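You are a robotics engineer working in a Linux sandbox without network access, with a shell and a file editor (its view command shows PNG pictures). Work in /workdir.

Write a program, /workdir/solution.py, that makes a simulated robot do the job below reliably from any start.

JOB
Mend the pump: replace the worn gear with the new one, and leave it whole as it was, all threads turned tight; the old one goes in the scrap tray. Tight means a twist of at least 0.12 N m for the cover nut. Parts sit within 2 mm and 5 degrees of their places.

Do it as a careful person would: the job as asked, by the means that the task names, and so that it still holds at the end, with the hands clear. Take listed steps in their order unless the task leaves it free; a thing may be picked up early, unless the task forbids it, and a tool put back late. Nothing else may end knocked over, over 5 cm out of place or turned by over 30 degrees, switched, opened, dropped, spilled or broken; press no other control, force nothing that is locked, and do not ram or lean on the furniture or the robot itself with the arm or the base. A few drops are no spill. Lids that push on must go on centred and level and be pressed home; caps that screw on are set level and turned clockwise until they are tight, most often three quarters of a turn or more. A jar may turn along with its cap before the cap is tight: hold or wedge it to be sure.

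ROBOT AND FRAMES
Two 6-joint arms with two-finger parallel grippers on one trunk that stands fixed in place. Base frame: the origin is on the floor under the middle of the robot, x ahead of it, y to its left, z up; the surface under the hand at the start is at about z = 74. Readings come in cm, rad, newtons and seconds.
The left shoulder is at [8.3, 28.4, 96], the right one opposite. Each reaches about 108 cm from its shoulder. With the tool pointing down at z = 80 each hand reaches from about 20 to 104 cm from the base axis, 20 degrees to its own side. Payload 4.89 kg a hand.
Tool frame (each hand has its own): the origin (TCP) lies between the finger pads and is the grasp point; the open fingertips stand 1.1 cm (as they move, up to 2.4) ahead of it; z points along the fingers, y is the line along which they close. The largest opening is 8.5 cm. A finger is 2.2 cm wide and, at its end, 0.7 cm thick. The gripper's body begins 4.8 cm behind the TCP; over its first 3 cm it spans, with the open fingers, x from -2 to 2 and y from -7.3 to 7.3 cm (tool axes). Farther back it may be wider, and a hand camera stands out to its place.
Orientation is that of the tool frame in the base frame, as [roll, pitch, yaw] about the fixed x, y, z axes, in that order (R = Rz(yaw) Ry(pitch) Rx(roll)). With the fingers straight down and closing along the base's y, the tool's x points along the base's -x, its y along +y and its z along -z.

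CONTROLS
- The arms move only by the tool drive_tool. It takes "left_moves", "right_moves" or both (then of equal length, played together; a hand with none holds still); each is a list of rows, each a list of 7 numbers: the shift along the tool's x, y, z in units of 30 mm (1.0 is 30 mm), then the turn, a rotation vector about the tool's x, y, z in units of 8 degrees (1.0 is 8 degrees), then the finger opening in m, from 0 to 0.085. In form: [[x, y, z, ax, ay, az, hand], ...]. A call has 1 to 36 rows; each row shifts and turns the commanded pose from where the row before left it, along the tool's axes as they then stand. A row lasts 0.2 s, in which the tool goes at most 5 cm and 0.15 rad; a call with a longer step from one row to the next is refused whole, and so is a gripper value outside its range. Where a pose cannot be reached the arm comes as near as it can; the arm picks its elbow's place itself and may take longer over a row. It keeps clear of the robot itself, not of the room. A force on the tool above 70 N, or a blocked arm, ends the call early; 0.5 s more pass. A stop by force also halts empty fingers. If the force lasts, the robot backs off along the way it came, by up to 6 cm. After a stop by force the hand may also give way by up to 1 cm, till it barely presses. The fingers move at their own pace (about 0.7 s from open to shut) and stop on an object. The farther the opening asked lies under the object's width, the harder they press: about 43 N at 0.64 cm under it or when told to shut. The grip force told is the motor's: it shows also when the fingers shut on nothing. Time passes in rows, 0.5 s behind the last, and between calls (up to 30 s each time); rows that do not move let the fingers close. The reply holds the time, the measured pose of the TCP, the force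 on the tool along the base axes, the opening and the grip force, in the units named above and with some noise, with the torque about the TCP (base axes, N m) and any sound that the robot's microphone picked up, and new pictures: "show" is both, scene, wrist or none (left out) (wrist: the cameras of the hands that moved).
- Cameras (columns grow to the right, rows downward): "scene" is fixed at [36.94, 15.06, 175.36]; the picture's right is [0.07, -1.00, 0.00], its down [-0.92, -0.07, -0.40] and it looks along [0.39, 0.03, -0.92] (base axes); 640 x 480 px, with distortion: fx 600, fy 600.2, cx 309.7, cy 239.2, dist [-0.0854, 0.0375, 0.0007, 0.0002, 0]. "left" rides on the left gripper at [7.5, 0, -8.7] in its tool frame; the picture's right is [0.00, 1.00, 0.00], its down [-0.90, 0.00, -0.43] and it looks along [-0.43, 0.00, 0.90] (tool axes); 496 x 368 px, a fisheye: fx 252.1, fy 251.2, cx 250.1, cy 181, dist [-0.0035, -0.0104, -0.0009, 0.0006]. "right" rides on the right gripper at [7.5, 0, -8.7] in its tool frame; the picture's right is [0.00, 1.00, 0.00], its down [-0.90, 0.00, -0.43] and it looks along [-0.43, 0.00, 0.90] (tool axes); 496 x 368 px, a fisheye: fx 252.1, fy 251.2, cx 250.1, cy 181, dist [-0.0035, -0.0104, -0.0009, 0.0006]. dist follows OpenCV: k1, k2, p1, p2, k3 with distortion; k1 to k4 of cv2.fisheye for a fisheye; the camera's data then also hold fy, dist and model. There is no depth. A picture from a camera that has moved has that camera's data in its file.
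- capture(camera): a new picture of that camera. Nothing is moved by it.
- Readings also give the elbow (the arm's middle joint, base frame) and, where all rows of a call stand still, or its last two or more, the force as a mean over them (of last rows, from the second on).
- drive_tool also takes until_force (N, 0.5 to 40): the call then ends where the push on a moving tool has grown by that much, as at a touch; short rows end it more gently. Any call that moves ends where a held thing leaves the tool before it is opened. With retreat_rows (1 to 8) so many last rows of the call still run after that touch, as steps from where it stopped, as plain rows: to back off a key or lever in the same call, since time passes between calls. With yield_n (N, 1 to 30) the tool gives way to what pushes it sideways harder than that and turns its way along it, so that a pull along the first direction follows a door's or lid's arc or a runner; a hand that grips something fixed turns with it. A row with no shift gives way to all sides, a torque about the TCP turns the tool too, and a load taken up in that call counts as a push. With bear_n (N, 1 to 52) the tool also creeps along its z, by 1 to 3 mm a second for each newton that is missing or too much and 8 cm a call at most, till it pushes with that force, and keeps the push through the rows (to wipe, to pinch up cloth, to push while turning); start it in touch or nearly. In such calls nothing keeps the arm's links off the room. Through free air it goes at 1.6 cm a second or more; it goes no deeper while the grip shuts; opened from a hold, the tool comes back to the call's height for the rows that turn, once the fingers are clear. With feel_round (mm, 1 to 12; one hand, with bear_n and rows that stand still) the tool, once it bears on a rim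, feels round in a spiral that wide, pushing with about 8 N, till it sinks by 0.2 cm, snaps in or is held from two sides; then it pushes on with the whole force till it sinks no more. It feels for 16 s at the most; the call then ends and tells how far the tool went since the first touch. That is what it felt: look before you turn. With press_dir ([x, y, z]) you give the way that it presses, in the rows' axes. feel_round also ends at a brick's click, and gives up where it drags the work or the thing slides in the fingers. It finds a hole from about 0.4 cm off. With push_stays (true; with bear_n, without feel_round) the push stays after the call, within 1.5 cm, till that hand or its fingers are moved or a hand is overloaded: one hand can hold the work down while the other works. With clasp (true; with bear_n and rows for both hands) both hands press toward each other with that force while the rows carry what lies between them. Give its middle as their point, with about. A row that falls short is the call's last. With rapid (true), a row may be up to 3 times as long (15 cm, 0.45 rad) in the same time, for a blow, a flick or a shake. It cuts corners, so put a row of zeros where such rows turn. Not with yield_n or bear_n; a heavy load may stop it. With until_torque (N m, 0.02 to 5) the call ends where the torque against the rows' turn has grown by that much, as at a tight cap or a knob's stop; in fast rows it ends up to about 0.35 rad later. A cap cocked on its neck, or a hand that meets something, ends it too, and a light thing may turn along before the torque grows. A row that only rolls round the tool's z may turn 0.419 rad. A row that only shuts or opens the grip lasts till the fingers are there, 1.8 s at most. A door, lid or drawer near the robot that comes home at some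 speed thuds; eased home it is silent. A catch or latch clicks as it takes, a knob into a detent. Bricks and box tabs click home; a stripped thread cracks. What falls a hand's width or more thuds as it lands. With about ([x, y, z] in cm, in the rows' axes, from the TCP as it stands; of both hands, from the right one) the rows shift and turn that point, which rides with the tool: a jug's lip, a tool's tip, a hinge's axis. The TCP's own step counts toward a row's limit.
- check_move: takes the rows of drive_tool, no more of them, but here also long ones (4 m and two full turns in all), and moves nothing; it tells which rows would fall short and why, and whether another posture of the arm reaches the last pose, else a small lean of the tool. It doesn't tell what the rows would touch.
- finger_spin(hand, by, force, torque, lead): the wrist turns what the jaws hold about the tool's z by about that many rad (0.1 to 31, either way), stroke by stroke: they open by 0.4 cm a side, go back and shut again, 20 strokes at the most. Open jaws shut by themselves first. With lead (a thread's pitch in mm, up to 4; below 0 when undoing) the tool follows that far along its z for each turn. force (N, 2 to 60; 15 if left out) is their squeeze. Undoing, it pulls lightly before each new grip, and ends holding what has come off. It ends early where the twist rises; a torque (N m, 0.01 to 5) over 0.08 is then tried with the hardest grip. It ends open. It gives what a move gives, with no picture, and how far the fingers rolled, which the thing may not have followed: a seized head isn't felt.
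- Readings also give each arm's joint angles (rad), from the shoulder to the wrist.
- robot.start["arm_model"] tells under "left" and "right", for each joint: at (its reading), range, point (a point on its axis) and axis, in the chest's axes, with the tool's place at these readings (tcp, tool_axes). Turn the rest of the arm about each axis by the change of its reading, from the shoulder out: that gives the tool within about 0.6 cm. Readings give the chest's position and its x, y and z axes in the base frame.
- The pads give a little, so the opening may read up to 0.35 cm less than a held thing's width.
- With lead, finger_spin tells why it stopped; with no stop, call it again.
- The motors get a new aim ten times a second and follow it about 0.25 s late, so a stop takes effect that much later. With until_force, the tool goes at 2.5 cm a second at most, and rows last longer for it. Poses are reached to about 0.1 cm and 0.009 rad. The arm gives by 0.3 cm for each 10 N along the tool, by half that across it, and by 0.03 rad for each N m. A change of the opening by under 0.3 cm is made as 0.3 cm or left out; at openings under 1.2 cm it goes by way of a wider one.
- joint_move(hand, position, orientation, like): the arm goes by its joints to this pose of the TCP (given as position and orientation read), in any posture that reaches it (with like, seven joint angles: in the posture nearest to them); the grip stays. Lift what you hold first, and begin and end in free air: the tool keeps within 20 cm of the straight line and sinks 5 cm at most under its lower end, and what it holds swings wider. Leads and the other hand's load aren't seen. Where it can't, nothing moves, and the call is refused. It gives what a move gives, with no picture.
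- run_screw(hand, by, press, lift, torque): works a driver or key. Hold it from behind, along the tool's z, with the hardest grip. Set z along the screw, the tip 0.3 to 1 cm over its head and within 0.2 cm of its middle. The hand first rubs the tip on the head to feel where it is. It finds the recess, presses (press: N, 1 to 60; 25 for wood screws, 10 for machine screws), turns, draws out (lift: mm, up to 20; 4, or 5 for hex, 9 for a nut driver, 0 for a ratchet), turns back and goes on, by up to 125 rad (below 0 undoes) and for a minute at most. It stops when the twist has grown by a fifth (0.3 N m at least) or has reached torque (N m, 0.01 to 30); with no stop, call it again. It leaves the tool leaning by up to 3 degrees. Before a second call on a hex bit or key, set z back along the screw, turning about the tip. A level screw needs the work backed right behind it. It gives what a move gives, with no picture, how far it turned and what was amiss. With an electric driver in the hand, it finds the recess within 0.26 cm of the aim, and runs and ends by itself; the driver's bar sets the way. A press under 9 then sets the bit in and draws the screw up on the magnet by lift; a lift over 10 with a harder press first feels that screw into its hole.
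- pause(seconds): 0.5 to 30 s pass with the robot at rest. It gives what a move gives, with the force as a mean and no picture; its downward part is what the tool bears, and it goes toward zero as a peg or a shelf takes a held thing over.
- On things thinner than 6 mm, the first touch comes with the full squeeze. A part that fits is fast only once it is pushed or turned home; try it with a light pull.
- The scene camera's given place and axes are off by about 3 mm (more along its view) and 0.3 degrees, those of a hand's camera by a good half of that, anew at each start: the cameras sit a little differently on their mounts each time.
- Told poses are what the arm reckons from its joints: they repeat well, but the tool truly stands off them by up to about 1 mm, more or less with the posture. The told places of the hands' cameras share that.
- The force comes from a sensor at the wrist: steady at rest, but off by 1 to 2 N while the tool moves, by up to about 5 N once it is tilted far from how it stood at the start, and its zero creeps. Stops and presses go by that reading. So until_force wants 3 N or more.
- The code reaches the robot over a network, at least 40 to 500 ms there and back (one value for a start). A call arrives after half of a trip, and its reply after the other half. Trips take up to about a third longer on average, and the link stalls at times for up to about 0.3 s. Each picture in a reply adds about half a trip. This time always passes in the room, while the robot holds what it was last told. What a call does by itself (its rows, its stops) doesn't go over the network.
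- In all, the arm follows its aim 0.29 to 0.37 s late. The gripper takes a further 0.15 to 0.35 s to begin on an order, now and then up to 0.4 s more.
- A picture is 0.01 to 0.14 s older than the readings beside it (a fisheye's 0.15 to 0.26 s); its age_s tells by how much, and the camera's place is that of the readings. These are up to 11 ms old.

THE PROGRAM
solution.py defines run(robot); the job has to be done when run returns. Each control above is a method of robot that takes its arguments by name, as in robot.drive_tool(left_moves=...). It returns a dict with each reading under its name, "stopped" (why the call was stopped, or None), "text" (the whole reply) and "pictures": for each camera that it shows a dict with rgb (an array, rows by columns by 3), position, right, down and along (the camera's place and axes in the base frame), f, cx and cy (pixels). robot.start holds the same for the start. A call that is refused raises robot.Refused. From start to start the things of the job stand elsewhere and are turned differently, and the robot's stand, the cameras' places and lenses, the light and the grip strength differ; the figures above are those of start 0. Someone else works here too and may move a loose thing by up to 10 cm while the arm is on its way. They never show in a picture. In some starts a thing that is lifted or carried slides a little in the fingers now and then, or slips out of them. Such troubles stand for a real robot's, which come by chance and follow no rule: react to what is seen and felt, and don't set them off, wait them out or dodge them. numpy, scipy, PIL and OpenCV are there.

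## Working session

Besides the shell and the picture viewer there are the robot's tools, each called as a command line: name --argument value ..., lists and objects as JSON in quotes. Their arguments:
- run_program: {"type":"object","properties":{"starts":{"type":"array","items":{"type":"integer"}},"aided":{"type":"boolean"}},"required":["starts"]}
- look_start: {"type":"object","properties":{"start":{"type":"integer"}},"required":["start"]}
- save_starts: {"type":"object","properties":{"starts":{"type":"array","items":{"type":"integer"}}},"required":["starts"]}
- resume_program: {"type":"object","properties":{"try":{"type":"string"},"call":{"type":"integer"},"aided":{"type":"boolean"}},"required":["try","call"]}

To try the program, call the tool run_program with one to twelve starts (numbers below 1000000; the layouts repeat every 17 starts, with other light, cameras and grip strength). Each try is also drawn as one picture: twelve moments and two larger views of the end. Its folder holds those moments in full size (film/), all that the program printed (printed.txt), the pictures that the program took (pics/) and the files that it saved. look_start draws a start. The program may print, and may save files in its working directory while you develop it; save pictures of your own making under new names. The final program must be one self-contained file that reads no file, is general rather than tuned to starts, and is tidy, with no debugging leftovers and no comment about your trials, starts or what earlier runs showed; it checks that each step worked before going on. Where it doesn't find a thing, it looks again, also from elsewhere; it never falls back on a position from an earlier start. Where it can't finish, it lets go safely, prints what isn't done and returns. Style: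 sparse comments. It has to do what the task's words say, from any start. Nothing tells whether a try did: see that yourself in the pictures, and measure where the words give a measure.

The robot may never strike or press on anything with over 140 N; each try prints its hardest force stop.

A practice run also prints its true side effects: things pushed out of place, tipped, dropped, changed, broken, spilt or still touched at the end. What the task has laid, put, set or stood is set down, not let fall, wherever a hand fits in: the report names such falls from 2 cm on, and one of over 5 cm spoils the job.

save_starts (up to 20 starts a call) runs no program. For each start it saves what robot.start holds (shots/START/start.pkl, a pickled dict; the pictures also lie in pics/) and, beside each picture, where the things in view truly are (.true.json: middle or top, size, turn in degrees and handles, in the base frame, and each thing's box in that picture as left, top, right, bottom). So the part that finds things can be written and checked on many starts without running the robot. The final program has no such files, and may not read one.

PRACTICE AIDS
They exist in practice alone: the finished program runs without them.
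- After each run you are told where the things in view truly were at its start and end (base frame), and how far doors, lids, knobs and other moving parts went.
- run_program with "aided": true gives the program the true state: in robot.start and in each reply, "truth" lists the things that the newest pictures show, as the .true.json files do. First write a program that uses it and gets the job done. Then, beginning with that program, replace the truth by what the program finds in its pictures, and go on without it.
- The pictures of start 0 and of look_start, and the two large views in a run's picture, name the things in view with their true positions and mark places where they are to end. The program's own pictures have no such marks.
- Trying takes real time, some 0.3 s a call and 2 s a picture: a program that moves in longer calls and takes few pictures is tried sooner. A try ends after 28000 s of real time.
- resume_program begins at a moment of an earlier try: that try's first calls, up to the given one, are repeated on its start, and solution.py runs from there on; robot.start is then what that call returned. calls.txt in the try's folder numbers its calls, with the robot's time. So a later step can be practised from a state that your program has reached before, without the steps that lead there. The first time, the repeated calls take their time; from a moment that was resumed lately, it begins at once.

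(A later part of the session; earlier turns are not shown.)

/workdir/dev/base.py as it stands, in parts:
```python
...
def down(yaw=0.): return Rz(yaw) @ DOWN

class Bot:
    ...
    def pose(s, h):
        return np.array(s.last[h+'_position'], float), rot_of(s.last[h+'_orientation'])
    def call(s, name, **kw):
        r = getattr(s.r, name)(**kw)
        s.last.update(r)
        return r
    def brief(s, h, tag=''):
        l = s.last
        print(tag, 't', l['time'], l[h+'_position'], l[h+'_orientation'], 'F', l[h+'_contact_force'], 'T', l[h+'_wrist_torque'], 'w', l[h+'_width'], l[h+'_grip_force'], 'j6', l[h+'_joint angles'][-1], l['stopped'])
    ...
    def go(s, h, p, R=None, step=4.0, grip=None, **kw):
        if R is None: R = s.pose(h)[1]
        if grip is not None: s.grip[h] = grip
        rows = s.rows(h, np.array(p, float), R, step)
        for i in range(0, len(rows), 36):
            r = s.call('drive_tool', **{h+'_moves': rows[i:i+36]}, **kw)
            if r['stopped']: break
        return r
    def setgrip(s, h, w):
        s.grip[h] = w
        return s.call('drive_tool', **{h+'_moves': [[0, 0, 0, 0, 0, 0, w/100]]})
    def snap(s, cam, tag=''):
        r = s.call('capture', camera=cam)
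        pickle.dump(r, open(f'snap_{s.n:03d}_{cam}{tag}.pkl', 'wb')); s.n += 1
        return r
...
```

run_program --starts '[0]' --aided true

```text
start 0: the program ran to its end; ended at 46 s after 26 calls; force stops 0; side effects: none; picture: runs/002_start0/film.png
truly, at the start (base frame, cm): long drive gear middle [73.5, 26.8, 80.1], turned -90.0 degrees; new gear middle [83.6, 19.8, 77.1], turned -50.0 degrees; pump cover middle [73.5, 25.0, 81.2], turned -90.0 degrees; cover nut middle [73.5, 31.4, 81.7], turned -90.0 degrees; cover nut middle [73.5, 18.6, 81.7], turned -90.0 degrees; worn gear middle [73.5, 23.2, 79.1], turned -72.0 degrees; scrap tray top [73.5, -8.5, 74.4], turned -90.0 degrees; scrap tray middle [73.5, -8.5, 75.5], turned -90.0 degrees; wooden gear block middle [73.5, 6.0, 75.1], turned -90.0 degrees; steel parts tray middle [74.0, 51.5, 74.7], turned -90.0 degrees
truly, at the end (base frame, cm): long drive gear middle [73.5, 26.8, 80.1], turned -90.0 degrees; new gear middle [84.4, 15.6, 76.1], turned 17.0 degrees; pump cover middle [73.5, 25.0, 81.2], turned -90.0 degrees; cover nut middle [73.5, 31.4, 81.7], turned -90.0 degrees; cover nut middle [73.5, 18.6, 81.7], turned -90.0 degrees; worn gear middle [73.5, 23.2, 79.1], turned -72.0 degrees; scrap tray top [73.5, -8.5, 74.4], turned -90.0 degrees; wooden gear block middle [73.5, 6.0, 75.1], turned -90.0 degrees; scrap tray middle [73.5, -8.5, 75.5], turned -90.0 degrees; leaflet middle [103.0, 36.8, 87.3], turned -102.0 degrees; steel parts tray middle [74.0, 51.5, 74.7], turned -90.0 degrees
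<class 'list'> [{'name': 'long drive gear', 'centre': [73.5, 26.8, 80.1], 'size': [4.3, 4.1, 8.2], 'yaw': -90.0, 'tilt': 0, 'foot_top_z': [76.0, 84.2]}, {'name': 'new gear', 'centre': [83.6, 19.8, 77.1], 'size': [4.3, 4.1, 6.3], 'yaw': -50.0, 'tilt': 0, 'foot_top_z': [74.0, 80.3]}, {'name': 'pump cover', 'centre': [73.5, 25.0, 81.2], 'size': [15.4, 5.7, 2.0], 'yaw': -90.0, 'tilt': 0, 'foot_top_z': [80.2, 82.2]}, {'name': 'cover nut', 'centre': [73.5, 31.4, 81.7], 'size': [1.7, 2.0, 1.0], 'yaw': -90.0, 'tilt': 0, 'foot_top_z': [81.2, 82.2]}, {'name': 'cover nut', 'centre': [73.5, 18.6, 81.7], 'size': [1.7, 2.
time: 2.3
left_position: [73.54, 24.99, 93.99]
left_orientation: [3.14, -0.006, 3.14]
left_contact_force: [0.0, 0.6, 0.2]
left_wrist_torque: [-0.09, 0.0, 0.0]
left_width: 8.52
left_grip_force: 0.0
left_joint angles: [0.054, 0.541, 0.0, 1.4, 1.937, 1.573, 0.051]
left_elbow: [27.79, 40.1, 132.38]
right_position: [55.57, -7.48, 110.73]
right_orientation: [-3.141, 0.002, -3.141]
right_contact_force: [-0.3, -0.4, 0.6]
right_wrist_torque: [0.05, -0.06, 0.0]
right_width: 8.52
right_grip_force: 0.0
right_joint angles: [0.386, 0.232, 0.0, 1.401, 1.634, 1.571, 0.386]
right_elbow: [14.8, -37.69, 137.38]
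left joints allow a turn about the tool's z of: [2.967, -2.967]
chest position: [0.0, -0.0, 95.99]
chest axes: [[1.0, -0.0001, -0.0001], [0.0001, 1.0, 0.0], [0.0001, 0.0, 1.0]]
 t 4.0 [73.47, 25.0, 88.01] [3.14, 0.007, 3.14] F [0.5, 0.5, 0.6] T [-0.06, 0.09, 0.01] w 8.52 0.0 j6 0.051 None
 t 7.8 [73.49, 25.02, 87.97] [-3.141, 0.0, -1.569] F [-0.1, 0.3, 0.5] T [-0.04, -0.02, 0.02] w 8.52 0.1 j6 1.625 None
 t 11.2 [73.49, 25.02, 87.98] [3.14, -0.002, -0.171] F [-0.5, 0.3, 0.3] T [-0.04, -0.07, 0.01] w 8.52 0.0 j6 3.023 None
 t 20.4 [73.46, 25.03, 88.03] [3.141, 0.002, 1.572] F [-0.3, 0.7, 0.2] T [-0.11, -0.02, -0.01] w 8.52 0.1 j6 -1.517 None
 t 25.5 [81.01, 24.95, 86.02] [3.138, -0.002, 3.138] F [-0.1, 0.6, 0.5] T [-0.13, -0.01, 0.0] w 8.52 0.1 j6 0.047 None
 t 32.2 [83.64, 19.78, 83.34] [3.138, -0.004, 1.569] F [0.6, 0.4, 0.1] T [-0.06, 0.08, 0.01] w 8.52 0.1 j6 -1.461 None
 t 40.7 [83.58, 13.81, 83.28] [-3.138, 0.431, -1.564] F [0.4, 0.5, 0.2] T [-0.08, 0.05, 0.05] w 8.52 0.0 j6 1.908 None
 t 43.3 [83.57, 13.82, 83.26] [-3.138, 0.433, -1.562] F [0.2, -0.2, -0.2] T [0.02, 0.02, 0.02] w 1.96 0.2 j6 1.911 None
 t 45.3 [83.57, 13.82, 83.26] [-3.138, 0.433, -1.562] F [0.1, -0.1, 0.1] T [0.0, 0.02, 0.01] w 0.0 34.2 j6 1.911 None
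taken
```

View /workdir/runs/002_start0/film.png

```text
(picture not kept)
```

```bash
cd /workdir; ls runs runs/002_start0 runs/002_start0/*/; cat runs/002_start0/calls.txt | cut -c1-200
```

```text
runs:
002_start0

runs/002_start0:
calls.txt
film
film.png
pics
printed.txt
snap_000_left.pkl
snap_001_left.pkl
snap_002_left.pkl
snap_003_left.pkl
snap_004_left.pkl
snap_005_left.pkl
snap_006_left.pkl
snap_007_left.pkl
snap_008_left.pkl
snap_009_left.pkl
solution.py

runs/002_start0/film/:
00_0s.png
01_8s.png
02_8s.png
03_17s.png
04_24s.png
05_24s.png
06_31s.png
07_31s.png
08_38s.png
09_44s.png
10_44s.png
11_46s.png

runs/002_start0/pics/:
000_left.json
000_left.png
000_right.json
000_right.png
000_scene.json
000_scene.png
002_left.json
002_left.png
004_left.json
004_left.png
007_left.json
007_left.png
009_left.json
009_left.png
013_left.json
013_left.png
017_left.json
017_left.png
022_left.json
022_left.png
027_left.json
027_left.png
029_left.json
029_left.png
032_left.json
032_left.png
1 2.3 s drive_tool
2 2.5 s capture
3 4.0 s drive_tool
4 4.3 s capture
5 7.8 s drive_tool
6 8.1 s capture
7 11.2 s drive_tool
8 11.5 s capture
9 17.0 s drive_tool
10 20.4 s drive_tool
11 20.6 s capture
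12 24.2 s drive_tool
13 25.5 s drive_tool
14 25.8 s capture
15 27.5 s drive_tool
16 30.9 s drive_tool
17 32.2 s drive_tool
18 32.5 s capture
19 34.0 s drive_tool
20 38.4 s drive_tool
21 40.7 s drive_tool
22 41.0 s capture
23 43.3 s drive_tool
24 43.6 s capture
25 45.3 s drive_tool
26 45.5 s capture
```

```bash
cd /workdir; cat > dev/mont.py <<'EOF'
import sys, cv2, numpy as np
def mont(ims, cols, scale=1.0, labels=None):
    ims=[cv2.resize(i,None,fx=scale,fy=scale,interpolation=cv2.INTER_CUBIC if scale>=1 else cv2.INTER_AREA) for i in ims]
    H=max(i.shape[0] for i in ims); W=max(i.shape[1] for i in ims)
    rows=(len(ims)+cols-1)//cols
    out=np.zeros((H*rows,W*cols,3),np.uint8)
    for k,i in enumerate(ims):
        if i.ndim==2: i=cv2.cvtColor(i,cv2.COLOR_GRAY2BGR)
        y,x=k//cols*H,k%cols*W
        out[y:y+i.shape[0],x:x+i.shape[1]]=i
        if labels: cv2.putText(out,str(labels[k]),(x+4,y+14),0,0.45,(0,255,255),1)
    return out
if __name__=='__main__':
    out,cols,scale=sys.argv[1],int(sys.argv[2]),float(sys.argv[3])
    fs=sys.argv[4:]
    cv2.imwrite(out,mont([cv2.imread(f) for f in fs],cols,scale,[f.split('/')[-1][:-4] for f in fs]))
EOF
R=runs/002_start0/pics; python3 dev/mont.py v/a.png 2 1.8 $R/004_left.png $R/007_left.png $R/013_left.png $R/017_left.png;  python3 dev/mont.py v/b.png 2 1.8 $R/022_left.png $R/027_left.png $R/029_left.png $R/032_left.png
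```

```text
(no output)
```

View /workdir/v/a.png

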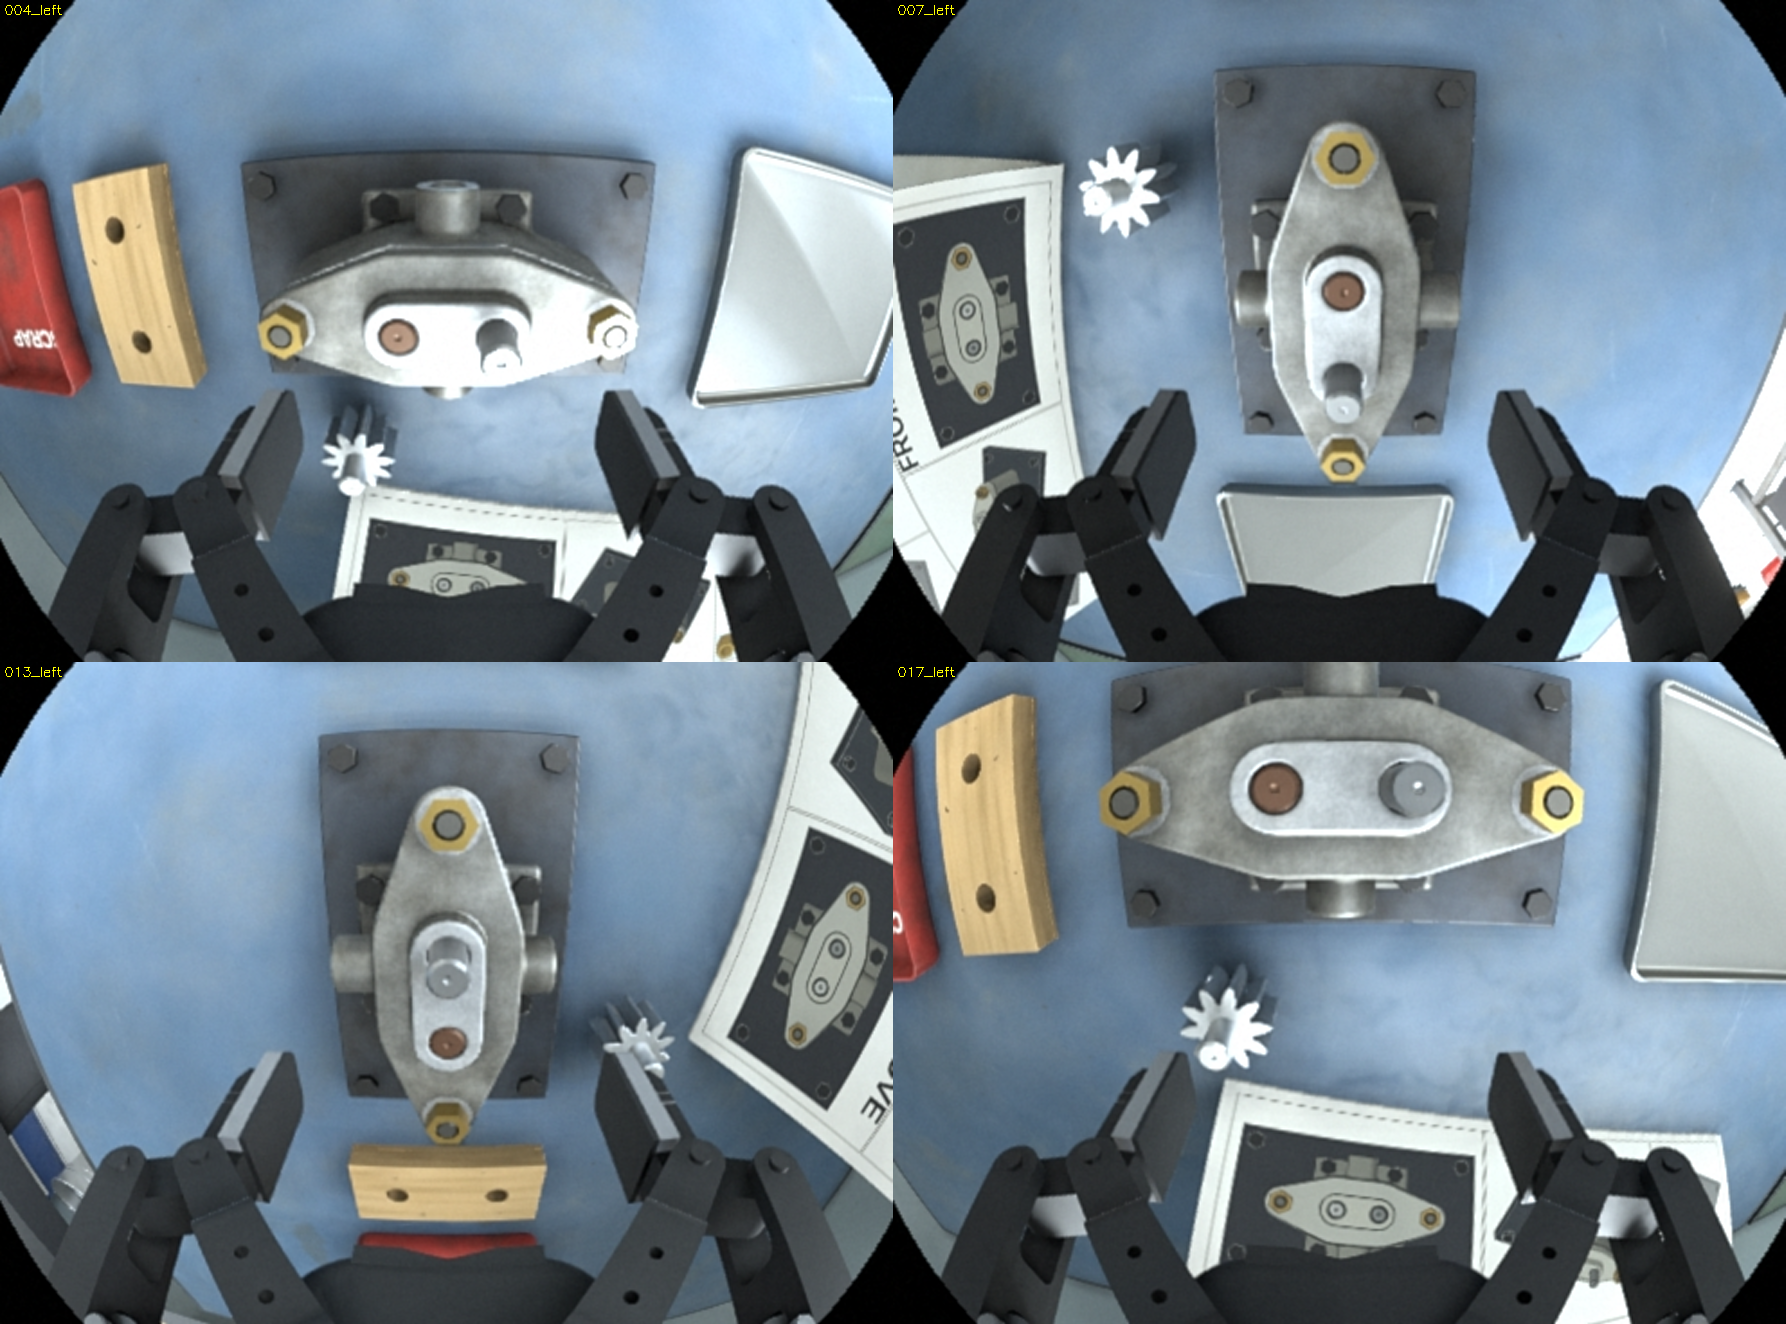

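View /workdir/v/b.png

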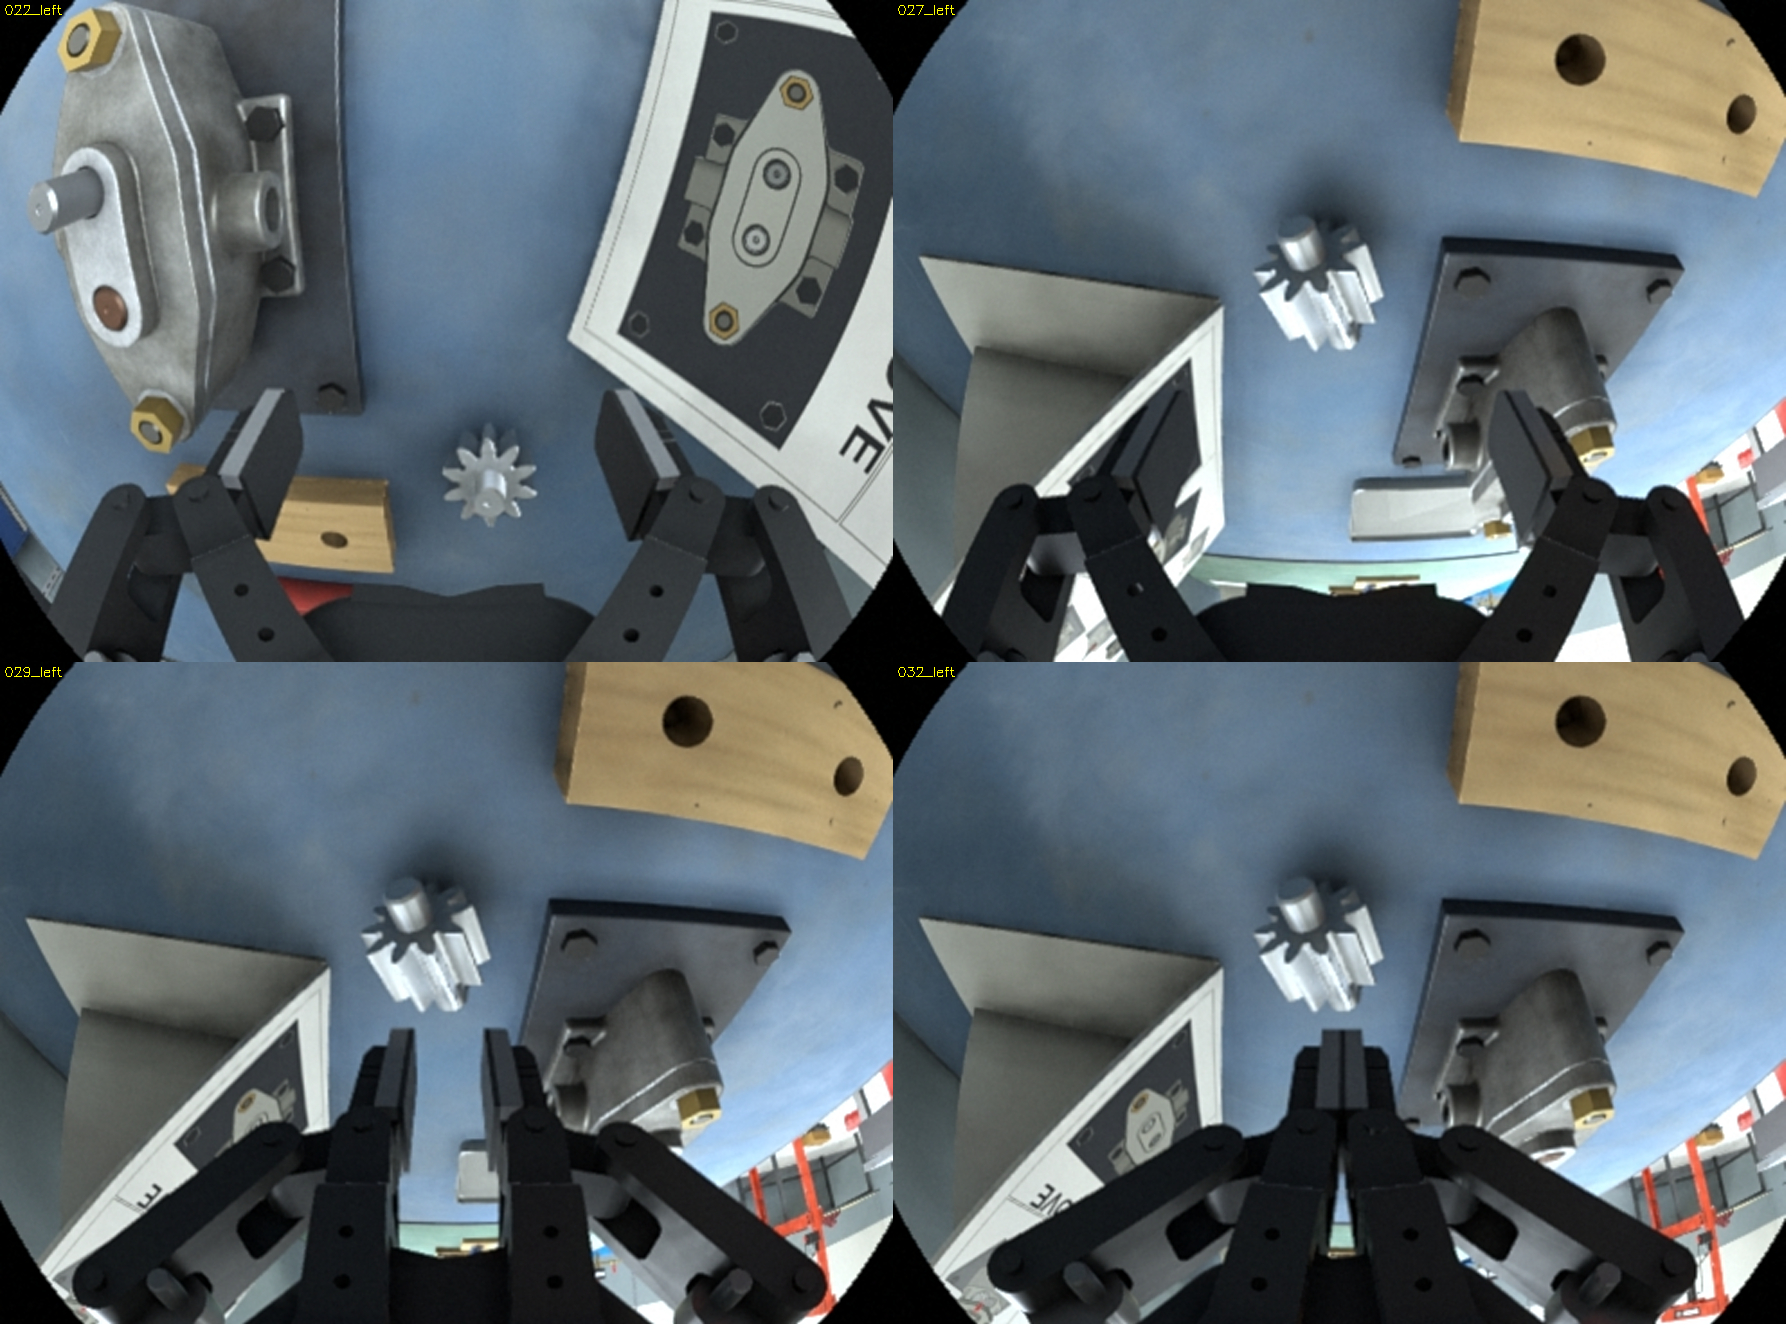

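```bash
cd /workdir; python3 -c "
import pickle,glob
for f in sorted(glob.glob('runs/002_start0/snap*.pkl')):
    r=pickle.load(open(f,'rb'))
    print(f[-17:],r.get('time'),[ (t['centre'],t['yaw'],t['tilt']) for t in r['truth'] if t['name']=='new gear'])
print({k:v for k,v in r.items() if k not in('pictures','truth')}); print({k:v for k,v in r['pictures']['left'].items() if k!='rgb'})
"; python3 -c "
import cv2,numpy as np
import sys; sys.path.insert(0,'dev')
from mont import mont
ims=[]
import json
for i in [5,16,1,8,9,11]:
    im=cv2.imread(f'shots/{i}/pics/000_scene.png')
    for t in json.load(open(f'shots/{i}/pics/000_scene.true.json'))['things']:
        if t['name']=='new gear':
            b=t['box']; cx,cy=(b[0]+b[2])//2,(b[1]+b[3])//2
            ims.append(im[cy-30:cy+30,cx-30:cx+30])
im=cv2.imread('runs/002_start0/pics/027_left.png'); ims.append(cv2.resize(im[110:210,190:290],(60,60),interpolation=cv2.INTER_AREA))
cv2.imwrite('v/a.png',mont(ims,4,6))
"
```

```text
snap_000_left.pkl None [([83.6, 19.8, 77.1], -50.0, 0)]
snap_001_left.pkl None [([83.6, 19.8, 77.1], -50.0, 0)]
snap_002_left.pkl None [([83.6, 19.8, 77.1], -50.0, 0)]
snap_003_left.pkl None [([83.6, 19.8, 77.1], -50.0, 0)]
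snap_004_left.pkl None [([83.6, 19.8, 77.1], -50.0, 0)]
snap_005_left.pkl None [([83.6, 19.8, 77.1], -50.0, 0)]
snap_006_left.pkl None [([84.6, 15.5, 76.3], 21.0, 91)]
snap_007_left.pkl None [([84.4, 15.6, 76.1], 17.0, 90)]
snap_008_left.pkl None [([84.4, 15.6, 76.1], 17.0, 90)]
snap_009_left.pkl None [([84.4, 15.6, 76.1], 17.0, 90)]
{'stopped': None, 'text': 'taken', 'taken': ''}
{'position': array([83.61,  3.34, 87.99]), 'right': array([-1.    , -0.0071, -0.0026]), 'down': array([-0.0066,  0.6385,  0.7696]), 'along': array([-0.0038,  0.7696, -0.6385]), 'f': 252.1, 'cx': 250.1, 'cy': 181.0, 'fy': 251.2, 'dist': array([-0.0035, -0.0104, -0.0009,  0.0006]), 'model': 'fisheye', 'age_s': 0.232}
```

View /workdir/v/a.png

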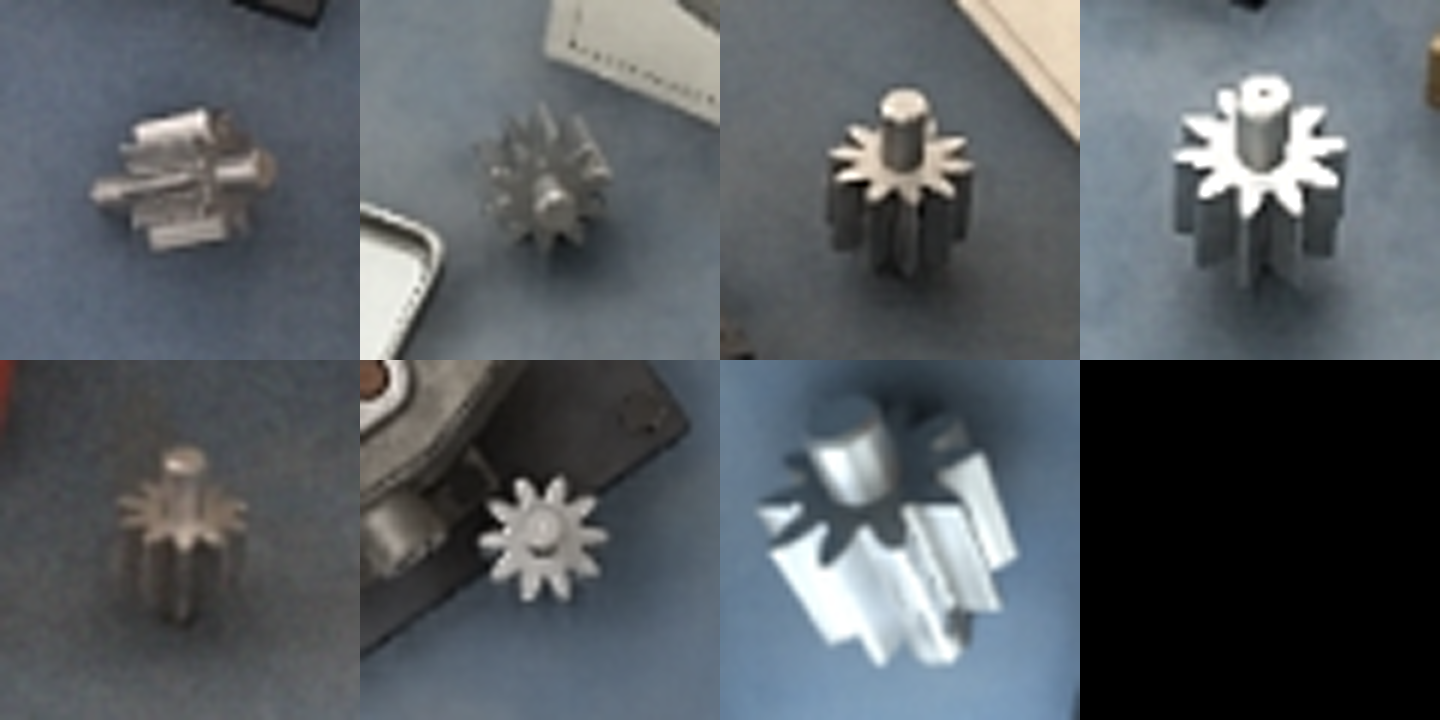

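```bash
cd /workdir; cat dev/base.py > solution.py; cat >> solution.py <<'EOF'
def tr(r, *names):
    for t in r.get('truth', []):
        if any(n in t['name'] for n in names) and 'centre' in t: print('    ', t['name'], t['centre'], t['yaw'], t['tilt'])
def run(robot):
    b = Bot(robot); h='left'
    n = np.array([73.5, 31.4, 82.2])
    b.go(h, n+[0,0,8], down(0), grip=0); b.brief(h)
    b.go(h, n+[0,0,3.0], down(0)); b.brief(h)
    r=b.go(h, n+[0,0,1.5], down(0), step=0.1, until_force=4); b.brief(h, 'touch'); print(r['text'][:300])
    b.call('pause', seconds=0.5); b.brief(h)
    b.go(h, n+[0,0,4.0], down(0)); b.brief(h)
    b.setgrip(h, 3.0); b.brief(h)
    b.go(h, n+[0,0,1.55], down(0)); b.brief(h); b.snap(h)
    b.setgrip(h, 1.3); b.brief(h); r=b.snap(h); tr(r,'nut')
    for k in range(3):
        r=b.call('finger_spin', hand=h, by=-12.5, lead=-1.5, force=30); print(r['text']); b.brief(h)
        r=b.snap(h); tr(r,'nut')
        if b.last['left_grip_force']>3: break
    b.grip[h]=b.last['left_width']-0.4
    b.go(h, b.pose(h)[0]+[0,0,3]); b.brief(h); r=b.snap(h); tr(r,'nut')
EOF
```

```text
(no output)
```

run_program --starts '[0]' --aided true

```text
start 0: the program ran to its end; ended at 224 s after 18 calls; force stops 0; side effects: none; picture: runs/003_start0/film.png
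truly, at the start (base frame, cm): long drive gear middle [73.5, 26.8, 80.1], turned -90.0 degrees; new gear middle [83.6, 19.8, 77.1], turned -50.0 degrees; pump cover middle [73.5, 25.0, 81.2], turned -90.0 degrees; cover nut middle [73.5, 31.4, 81.7], turned -90.0 degrees; cover nut middle [73.5, 18.6, 81.7], turned -90.0 degrees; worn gear middle [73.5, 23.2, 79.1], turned -72.0 degrees; scrap tray top [73.5, -8.5, 74.4], turned -90.0 degrees; scrap tray middle [73.5, -8.5, 75.5], turned -90.0 degrees; wooden gear block middle [73.5, 6.0, 75.1], turned -90.0 degrees; steel parts tray middle [74.0, 51.5, 74.7], turned -90.0 degrees
truly, at the end (base frame, cm): long drive gear middle [73.5, 26.8, 80.1], turned -90.0 degrees; new gear middle [83.6, 19.8, 77.1], turned -50.0 degrees; pump cover middle [73.5, 25.0, 81.2], turned -90.0 degrees; cover nut middle [73.5, 31.4, 82.6], turned -102.0 degrees; cover nut middle [73.5, 18.6, 81.7], turned -90.0 degrees; worn gear middle [73.5, 23.2, 79.1], turned -72.0 degrees; scrap tray top [73.5, -8.5, 74.4], turned -90.0 degrees; steel parts tray middle [74.0, 51.5, 74.7], turned -90.0 degrees; wooden gear block middle [73.5, 6.0, 75.1], turned -90.0 degrees; leaflet middle [103.0, 36.8, 87.3], turned -102.0 degrees; scrap tray middle [73.5, -8.5, 75.5], turned -90.0 degrees
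.0, 0.0], [0.0, 0.0, 1.0]]
fingers rolled: -12.497
strokes: 6
 t 83.2 [73.44, 31.36, 84.17] [-3.133, 0.0, 3.073] F [0.1, 0.3, -0.4] T [-0.04, 0.02, 0.01] w 2.6 0.0 j6 -0.112 None
     cover nut [73.5, 31.4, 82.0] -94.0 0
     cover nut [73.5, 18.6, 81.7] -90.0 0
time: 152.4
left_position: [73.44, 31.39, 84.5]
left_orientation: [-3.119, 0.0, 3.004]
left_contact_force: [-0.2, 0.3, 0.2]
left_mean force: [-0.32, 0.55, 0.02]
left_wrist_torque: [-0.05, -0.01, 0.0]
left_width: 2.6
left_grip_force: 0.0
left_joint angles: [-0.049, 0.614, 0.0, 1.552, 2.162, 1.548, -0.187]
left_elbow: [30.51, 42.49, 130.7]
right_position: [55.56, -7.47, 110.73]
right_orientation: [-3.141, 0.0, -3.141]
right_contact_force: [-0.1, -0.6, 0.4]
right_mean force: [0.03, -0.54, 0.31]
right_wrist_torque: [0.07, -0.01, 0.0]
right_width: 8.52
right_grip_force: 0.2
right_joint angles: [0.386, 0.232, 0.0, 1.401, 1.634, 1.571, 0.386]
right_elbow: [14.8, -37.69, 137.38]
chest position: [-0.01, 0.01, 95.99]
chest axes: [[1.0, 0.0, 0.0], [0.0, 1.0, 0.0], [0.0, 0.0, 1.0]]
fingers rolled: -12.497
strokes: 6
 t 152.4 [73.44, 31.39, 84.5] [-3.119, 0.0, 3.004] F [-0.2, 0.3, 0.2] T [-0.05, -0.01, 0.0] w 2.6 0.0 j6 -0.187 None
     cover nut [73.5, 31.4, 82.3] -98.0 0
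     cover nut [73.5, 18.6, 81.7] -90.0 0
time: 221.1
left_position: [73.43, 31.39, 84.92]
left_orientation: [-3.11, 0.0, 2.929]
left_contact_force: [-1.0, 0.0, 0.2]
left_mean force: [-0.87, 0.18, 0.22]
left_wrist_torque: [-0.01, -0.13, 0.01]
left_width: 2.6
left_grip_force: 0.1
left_joint angles: [-0.052, 0.609, 0.0, 1.548, 2.149, 1.539, -0.267]
left_elbow: [30.3, 42.6, 130.88]
right_position: [55.56, -7.47, 110.73]
right_orientation: [-3.141, 0.0, -3.141]
right_contact_force: [0.0, -0.2, 0.4]
right_mean force: [-0.08, -0.46, 0.4]
right_wrist_torque: [0.0, 0.01, -0.01]
right_width: 8.52
right_grip_force: 0.0
right_joint angles: [0.386, 0.232, 0.0, 1.401, 1.634, 1.571, 0.386]
right_elbow: [14.8, -37.69, 137.38]
chest position: [-0.01, 0.01, 95.99]
chest axes: [[1.0, 0.0, 0.0], [0.0, 1.0, 0.0], [0.0, 0.0, 1.0]]
fingers rolled: -12.497
strokes: 6
 t 221.1 [73.43, 31.39, 84.92] [-3.11, 0.0, 2.929] F [-1.0, 0.0, 0.2] T [-0.01, -0.13, 0.01] w 2.6 0.1 j6 -0.267 None
     cover nut [73.5, 31.4, 82.6] -102.0 0
     cover nut [73.5, 18.6, 81.7] -90.0 0
 t 223.4 [73.4, 31.4, 87.9] [-3.11, 0.0, 2.929] F [-0.1, 0.5, -0.4] T [-0.06, -0.03, -0.02] w 2.2 0.0 j6 -0.267 None
     cover nut [73.5, 31.4, 82.6] -102.0 0
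     cover nut [73.5, 18.6, 81.7] -90.0 0
```

```bash
cd /workdir; grep -v -E '^(left|right|chest|time)' runs/003_start0/printed.txt | head -20;  R=runs/003_start0/pics; ls $R/*left.png; python3 - <<'EOF'
import cv2,glob,sys
sys.path.insert(0,'dev')
from mont import mont
fs=sorted(glob.glob('runs/003_start0/pics/*left.png'))[1:]
cv2.imwrite('v/a.png',mont([cv2.imread(f)[150:310,170:330] for f in fs],3,3.5,[f[-12:-4] for f in fs]))
EOF
```

```text
 t 2.3 [73.48, 31.34, 90.23] [-3.139, -0.002, 3.14] F [0.0, 0.8, 0.4] T [-0.1, 0.01, 0.0] w 0.0 33.9 j6 -0.044 None
 t 3.6 [73.54, 31.48, 85.2] [-3.14, 0.002, 3.14] F [-0.3, 0.5, 0.3] T [-0.08, -0.05, 0.02] w 0.0 34.1 j6 -0.045 None
touch t 6.6 [73.57, 31.48, 84.56] [-3.14, 0.0, 3.14] F [-0.4, -0.2, 0.6] T [0.04, -0.05, 0.02] w 0.0 33.1 j6 -0.045 stopped in row 11 (left hand): the force on the tool changed by as much as was asked; the commanded pose now lies on the row's line, as far along as the tool got
 t 7.9 [73.57, 31.48, 84.56] [-3.14, 0.002, 3.14] F [-0.3, -0.3, -0.3] T [0.05, -0.02, 0.01] w 0.0 33.8 j6 -0.045 None
 t 9.0 [73.41, 31.35, 86.17] [3.135, 0.0, -3.135] F [-0.1, 0.1, 0.4] T [-0.01, -0.01, -0.01] w 0.0 33.8 j6 -0.031 None
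 t 10.6 [73.42, 31.38, 86.19] [3.135, 0.0, -3.135] F [-0.2, 0.0, 0.0] T [0.01, -0.01, 0.0] w 3.0 0.0 j6 -0.031 None
 t 11.8 [73.51, 31.41, 83.78] [-3.14, 0.0, 3.14] F [0.3, 0.8, 0.5] T [-0.11, 0.05, 0.02] w 3.0 0.1 j6 -0.044 None
 t 14.0 [73.52, 31.33, 83.78] [-3.138, 0.0, 3.14] F [-0.5, 0.0, 0.4] T [-0.13, -0.03, 0.0] w 1.68 20.7 j6 -0.044 None
     cover nut [73.5, 31.4, 81.7] -90.0 0
     cover nut [73.5, 18.6, 81.7] -90.0 0
fingers rolled: -12.497
strokes: 6
 t 83.2 [73.44, 31.36, 84.17] [-3.133, 0.0, 3.073] F [0.1, 0.3, -0.4] T [-0.04, 0.02, 0.01] w 2.6 0.0 j6 -0.112 None
     cover nut [73.5, 31.4, 82.0] -94.0 0
     cover nut [73.5, 18.6, 81.7] -90.0 0
fingers rolled: -12.497
strokes: 6
 t 152.4 [73.44, 31.39, 84.5] [-3.119, 0.0, 3.004] F [-0.2, 0.3, 0.2] T [-0.05, -0.01, 0.0] w 2.6 0.0 j6 -0.187 None
     cover nut [73.5, 31.4, 82.3] -98.0 0
     cover nut [73.5, 18.6, 81.7] -90.0 0
runs/003_start0/pics/000_left.png
runs/003_start0/pics/010_left.png
runs/003_start0/pics/012_left.png
runs/003_start0/pics/015_left.png
runs/003_start0/pics/018_left.png
runs/003_start0/pics/021_left.png
runs/003_start0/pics/023_left.png
```

View /workdir/v/a.png

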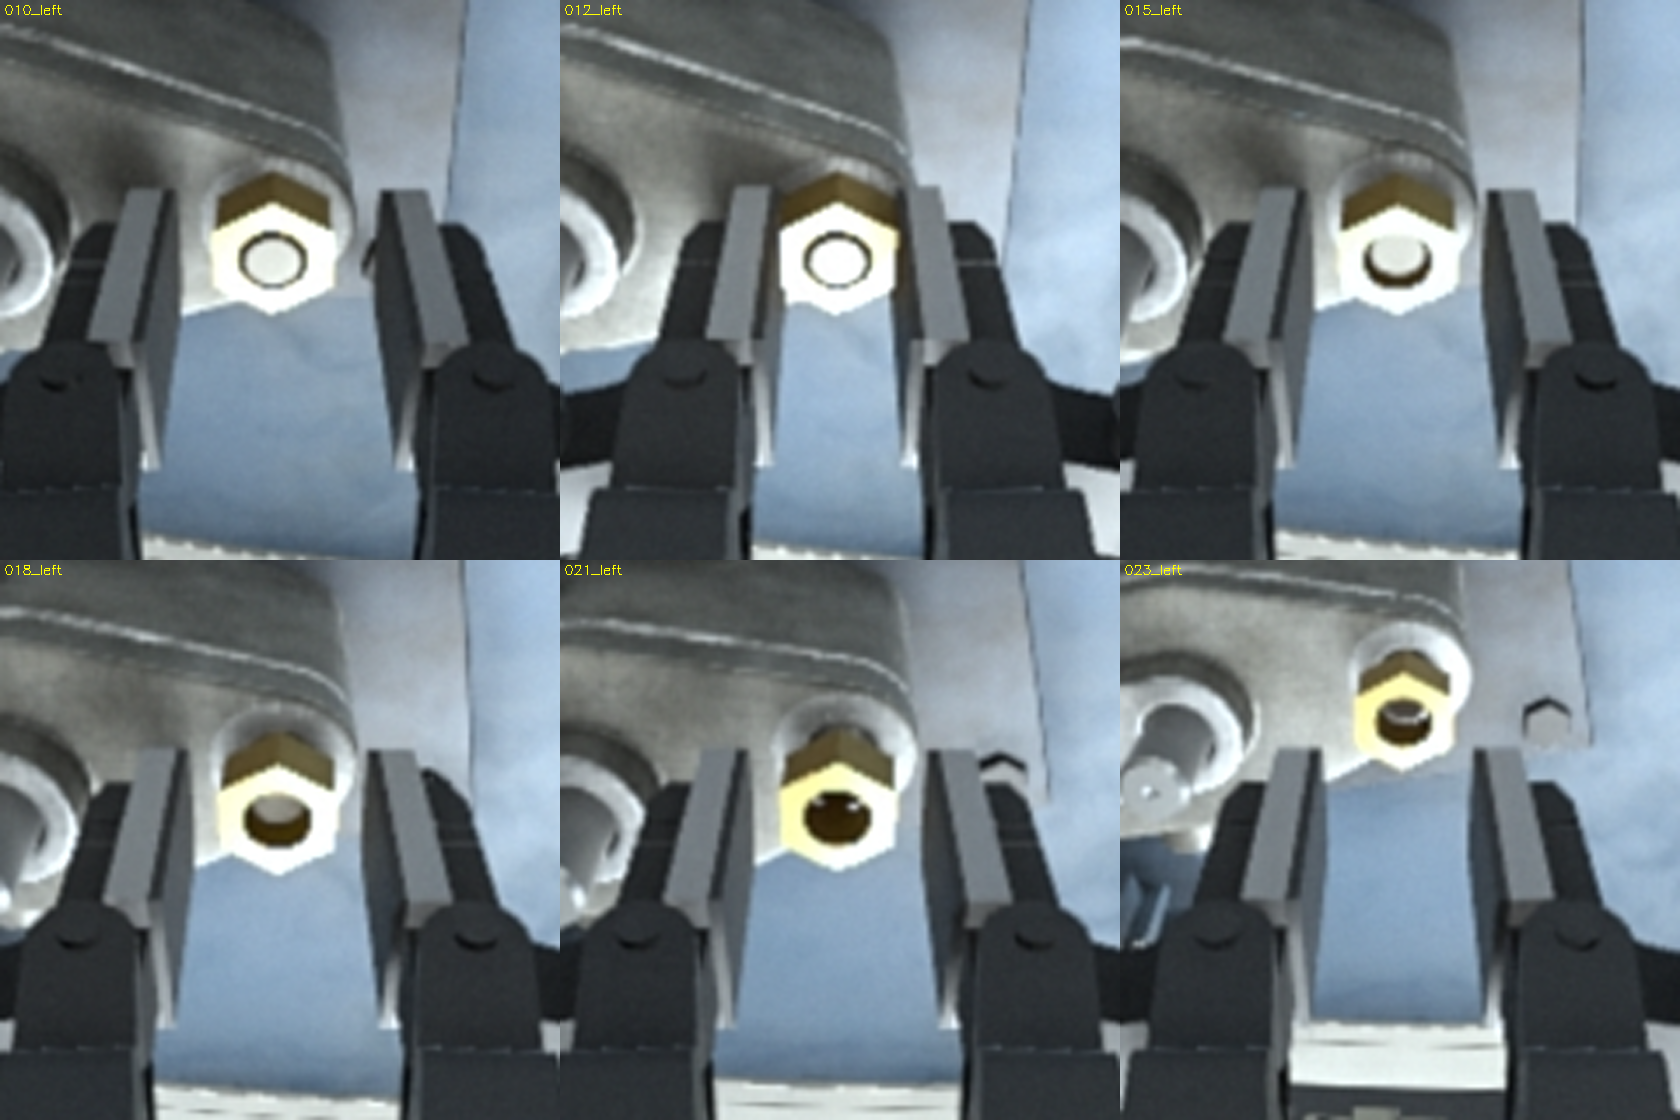

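```bash
cd /workdir; cat dev/base.py > solution.py; cat >> solution.py <<'EOF'
def run(robot):
    b = Bot(robot); h='left'
    p, R = b.pose(h); R = down(0)
    def mv(p1, R1=None, step=4., extra=0):
        nonlocal p, R
        if R1 is None: R1 = R
        rows = b.rows(h, np.array(p1,float), R1, step, p0=p, R0=R) + [[0,0,0,0,0,0,b.grip[h]/100]]*extra
        b.call('drive_tool', left_moves=rows)
        d = np.array(p1)-p
        p, R = np.array(p1,float), R1
        pm, Rm = b.pose(h)
        print('d', np.round(d,2), 'err mm', np.round((pm-p)*10,1), 'mrad', np.round(Rot.from_matrix(Rm@R.T).as_rotvec()*1e3), b.last['time'])
    n = np.array([73.5, 31.4, 92.2])
    mv(n); mv(n); mv(n,extra=5)
    for d in ([0,0,-2],[0,0,2],[0,0,-2],[2,0,0],[-2,0,0],[0,2,0],[0,-2,0]):
        mv(p+d)
    for d in ([.03,0,0],)*4+([-.03,0,0],)*4+([0,.03,0],)*4+([0,-.03,0],)*4+([0,0,-.03],)*3+([0,0,.03],)*3:
        mv(p+d)
    mv(p+[0,0,-2],step=.2); mv(p+[0,0,2],step=.2); mv(p+[0,0,-2],step=.2)
    mv(p,down(1.5)); mv(p,down(0)); mv(p,down(-1.5)); mv(p,down(0))
    mv(p+[-20,-20,0]); mv(p+[20,20,0])
EOF
```

```text
(no output)
```

run_program --starts '[0]' --aided true

```text
start 0: the program ran to its end; ended at 67 s after 41 calls; force stops 0; side effects: none; picture: runs/004_start0/film.png
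truly, at the start (base frame, cm): long drive gear middle [73.5, 26.8, 80.1], turned -90.0 degrees; new gear middle [83.6, 19.8, 77.1], turned -50.0 degrees; pump cover middle [73.5, 25.0, 81.2], turned -90.0 degrees; cover nut middle [73.5, 31.4, 81.7], turned -90.0 degrees; cover nut middle [73.5, 18.6, 81.7], turned -90.0 degrees; worn gear middle [73.5, 23.2, 79.1], turned -72.0 degrees; scrap tray top [73.5, -8.5, 74.4], turned -90.0 degrees; scrap tray middle [73.5, -8.5, 75.5], turned -90.0 degrees; wooden gear block middle [73.5, 6.0, 75.1], turned -90.0 degrees; steel parts tray middle [74.0, 51.5, 74.7], turned -90.0 degrees
truly, at the end (base frame, cm): long drive gear middle [73.5, 26.8, 80.1], turned -90.0 degrees; new gear middle [83.6, 19.8, 77.1], turned -50.0 degrees; pump cover middle [73.5, 25.0, 81.2], turned -90.0 degrees; cover nut middle [73.5, 31.4, 81.7], turned -90.0 degrees; cover nut middle [73.5, 18.6, 81.7], turned -90.0 degrees; worn gear middle [73.5, 23.2, 79.1], turned -72.0 degrees; scrap tray top [73.5, -8.5, 74.4], turned -90.0 degrees; steel parts tray middle [74.0, 51.5, 74.7], turned -90.0 degrees; wooden gear block middle [73.5, 6.0, 75.1], turned -90.0 degrees; leaflet middle [103.0, 36.8, 87.3], turned -102.0 degrees; scrap tray middle [73.5, -8.5, 75.5], turned -90.0 degrees
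 0. -2.] err mm [-0.9 -0.2 -0.5] mrad [-1.  3. -2.] 6.8
d [0. 0. 2.] err mm [-1.2 -0.4 -0.4] mrad [-1.  2. -2.] 8.0
d [ 0.  0. -2.] err mm [-1.  -0.3 -0.1] mrad [-1.  3. -2.] 9.1
d [2. 0. 0.] err mm [-0.7 -0.3 -0.5] mrad [-1.  3. -2.] 10.3
d [-2.  0.  0.] err mm [-0.9 -0.3 -0.6] mrad [-1.  2. -2.] 11.5
d [0. 2. 0.] err mm [-0.6 -0.5 -0.3] mrad [-3.  2. -2.] 12.6
d [ 0. -2.  0.] err mm [-0.9 -0.4 -0.3] mrad [ 2.  2. -2.] 13.8
d [0.03 0.   0.  ] err mm [-1.2 -0.4 -0.2] mrad [-1.  2. -2.] 15.0
d [0.03 0.   0.  ] err mm [-0.7 -0.2 -0.4] mrad [-1.  2. -2.] 16.2
d [0.03 0.   0.  ] err mm [-1.1 -0.3 -0.3] mrad [-1.  2. -2.] 17.4
d [0.03 0.   0.  ] err mm [-0.4 -0.4 -0.1] mrad [-1.  2. -2.] 18.5
d [-0.03  0.    0.  ] err mm [-0.9 -0.4 -0.3] mrad [-1.  2. -2.] 19.7
d [-0.03  0.    0.  ] err mm [-0.5 -0.4 -0.4] mrad [-1.  2. -2.] 20.9
d [-0.03  0.    0.  ] err mm [-0.2 -0.4 -0.4] mrad [-1.  2. -2.] 22.1
d [-0.03  0.    0.  ] err mm [-0.8 -0.2 -0.4] mrad [-1.  2. -2.] 23.2
d [0.   0.03 0.  ] err mm [-0.8 -0.5 -0.4] mrad [-1.  2. -2.] 24.4
d [0.   0.03 0.  ] err mm [-0.8 -0.8 -0.4] mrad [-1.  2. -2.] 25.6
d [0.   0.03 0.  ] err mm [-1.  -0.1 -0.5] mrad [-1.  2. -2.] 26.7
d [0.   0.03 0.  ] err mm [-1.  -0.4 -0.5] mrad [-1.  2. -2.] 27.9
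d [ 0.   -0.03  0.  ] err mm [-1.  -0.1 -0.5] mrad [-1.  2. -2.] 29.1
d [ 0.   -0.03  0.  ] err mm [-1.   0.2 -0.5] mrad [-1.  2. -2.] 30.3
d [ 0.   -0.03  0.  ] err mm [-0.9 -0.6 -0.2] mrad [-1.  2. -2.] 31.4
d [ 0.   -0.03  0.  ] err mm [-0.9 -0.3 -0.3] mrad [-1.  2. -2.] 32.6
d [ 0.    0.   -0.03] err mm [-0.9 -0.3  0. ] mrad [-1.  2. -2.] 33.8
d [ 0.    0.   -0.03] err mm [-0.9 -0.3  0.3] mrad [-1.  2. -2.] 35.0
d [ 0.    0.   -0.03] err mm [-0.8 -0.2 -0.5] mrad [-1.  2. -2.] 36.2
d [0.   0.   0.03] err mm [-0.8 -0.2 -0.8] mrad [-1.  2. -2.] 37.4
d [0.   0.   0.03] err mm [-1.  -0.1 -0.1] mrad [-1.  2. -2.] 38.6
d [0.   0.   0.03] err mm [-1.  -0.1 -0.4] mrad [-1.  2. -2.] 39.7
d [ 0.  0. -2.] err mm [-0.7 -0.2 -0.1] mrad [-1.  2. -2.] 42.7
d [0. 0. 2.] err mm [-1.2 -0.2 -0.1] mrad [-1.  2. -2.] 45.7
d [ 0.  0. -2.] err mm [-0.8 -0.3 -0.4] mrad [-1.  2. -2.] 48.7
d [0. 0. 0.] err mm [-0.7 -0.2 -0.5] mrad [ 0.  4. -0.] 51.8
d [0. 0. 0.] err mm [-0.6 -0.2 -0.5] mrad [-0.  2. -4.] 55.0
d [0. 0. 0.] err mm [-0.5 -0.2 -0.4] mrad [-2.  3. -5.] 58.2
d [0. 0. 0.] err mm [-0.4 -0.2 -0.4] mrad [-1.  0. -6.] 61.3
d [-20. -20.   0.] err mm [-1.6  0.4  0.2] mrad [-1. -2. -6.] 64.1
d [20. 20.  0.] err mm [-1.2 -0.1 -0.4] mrad [-2.  1. -6.] 66.7
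```

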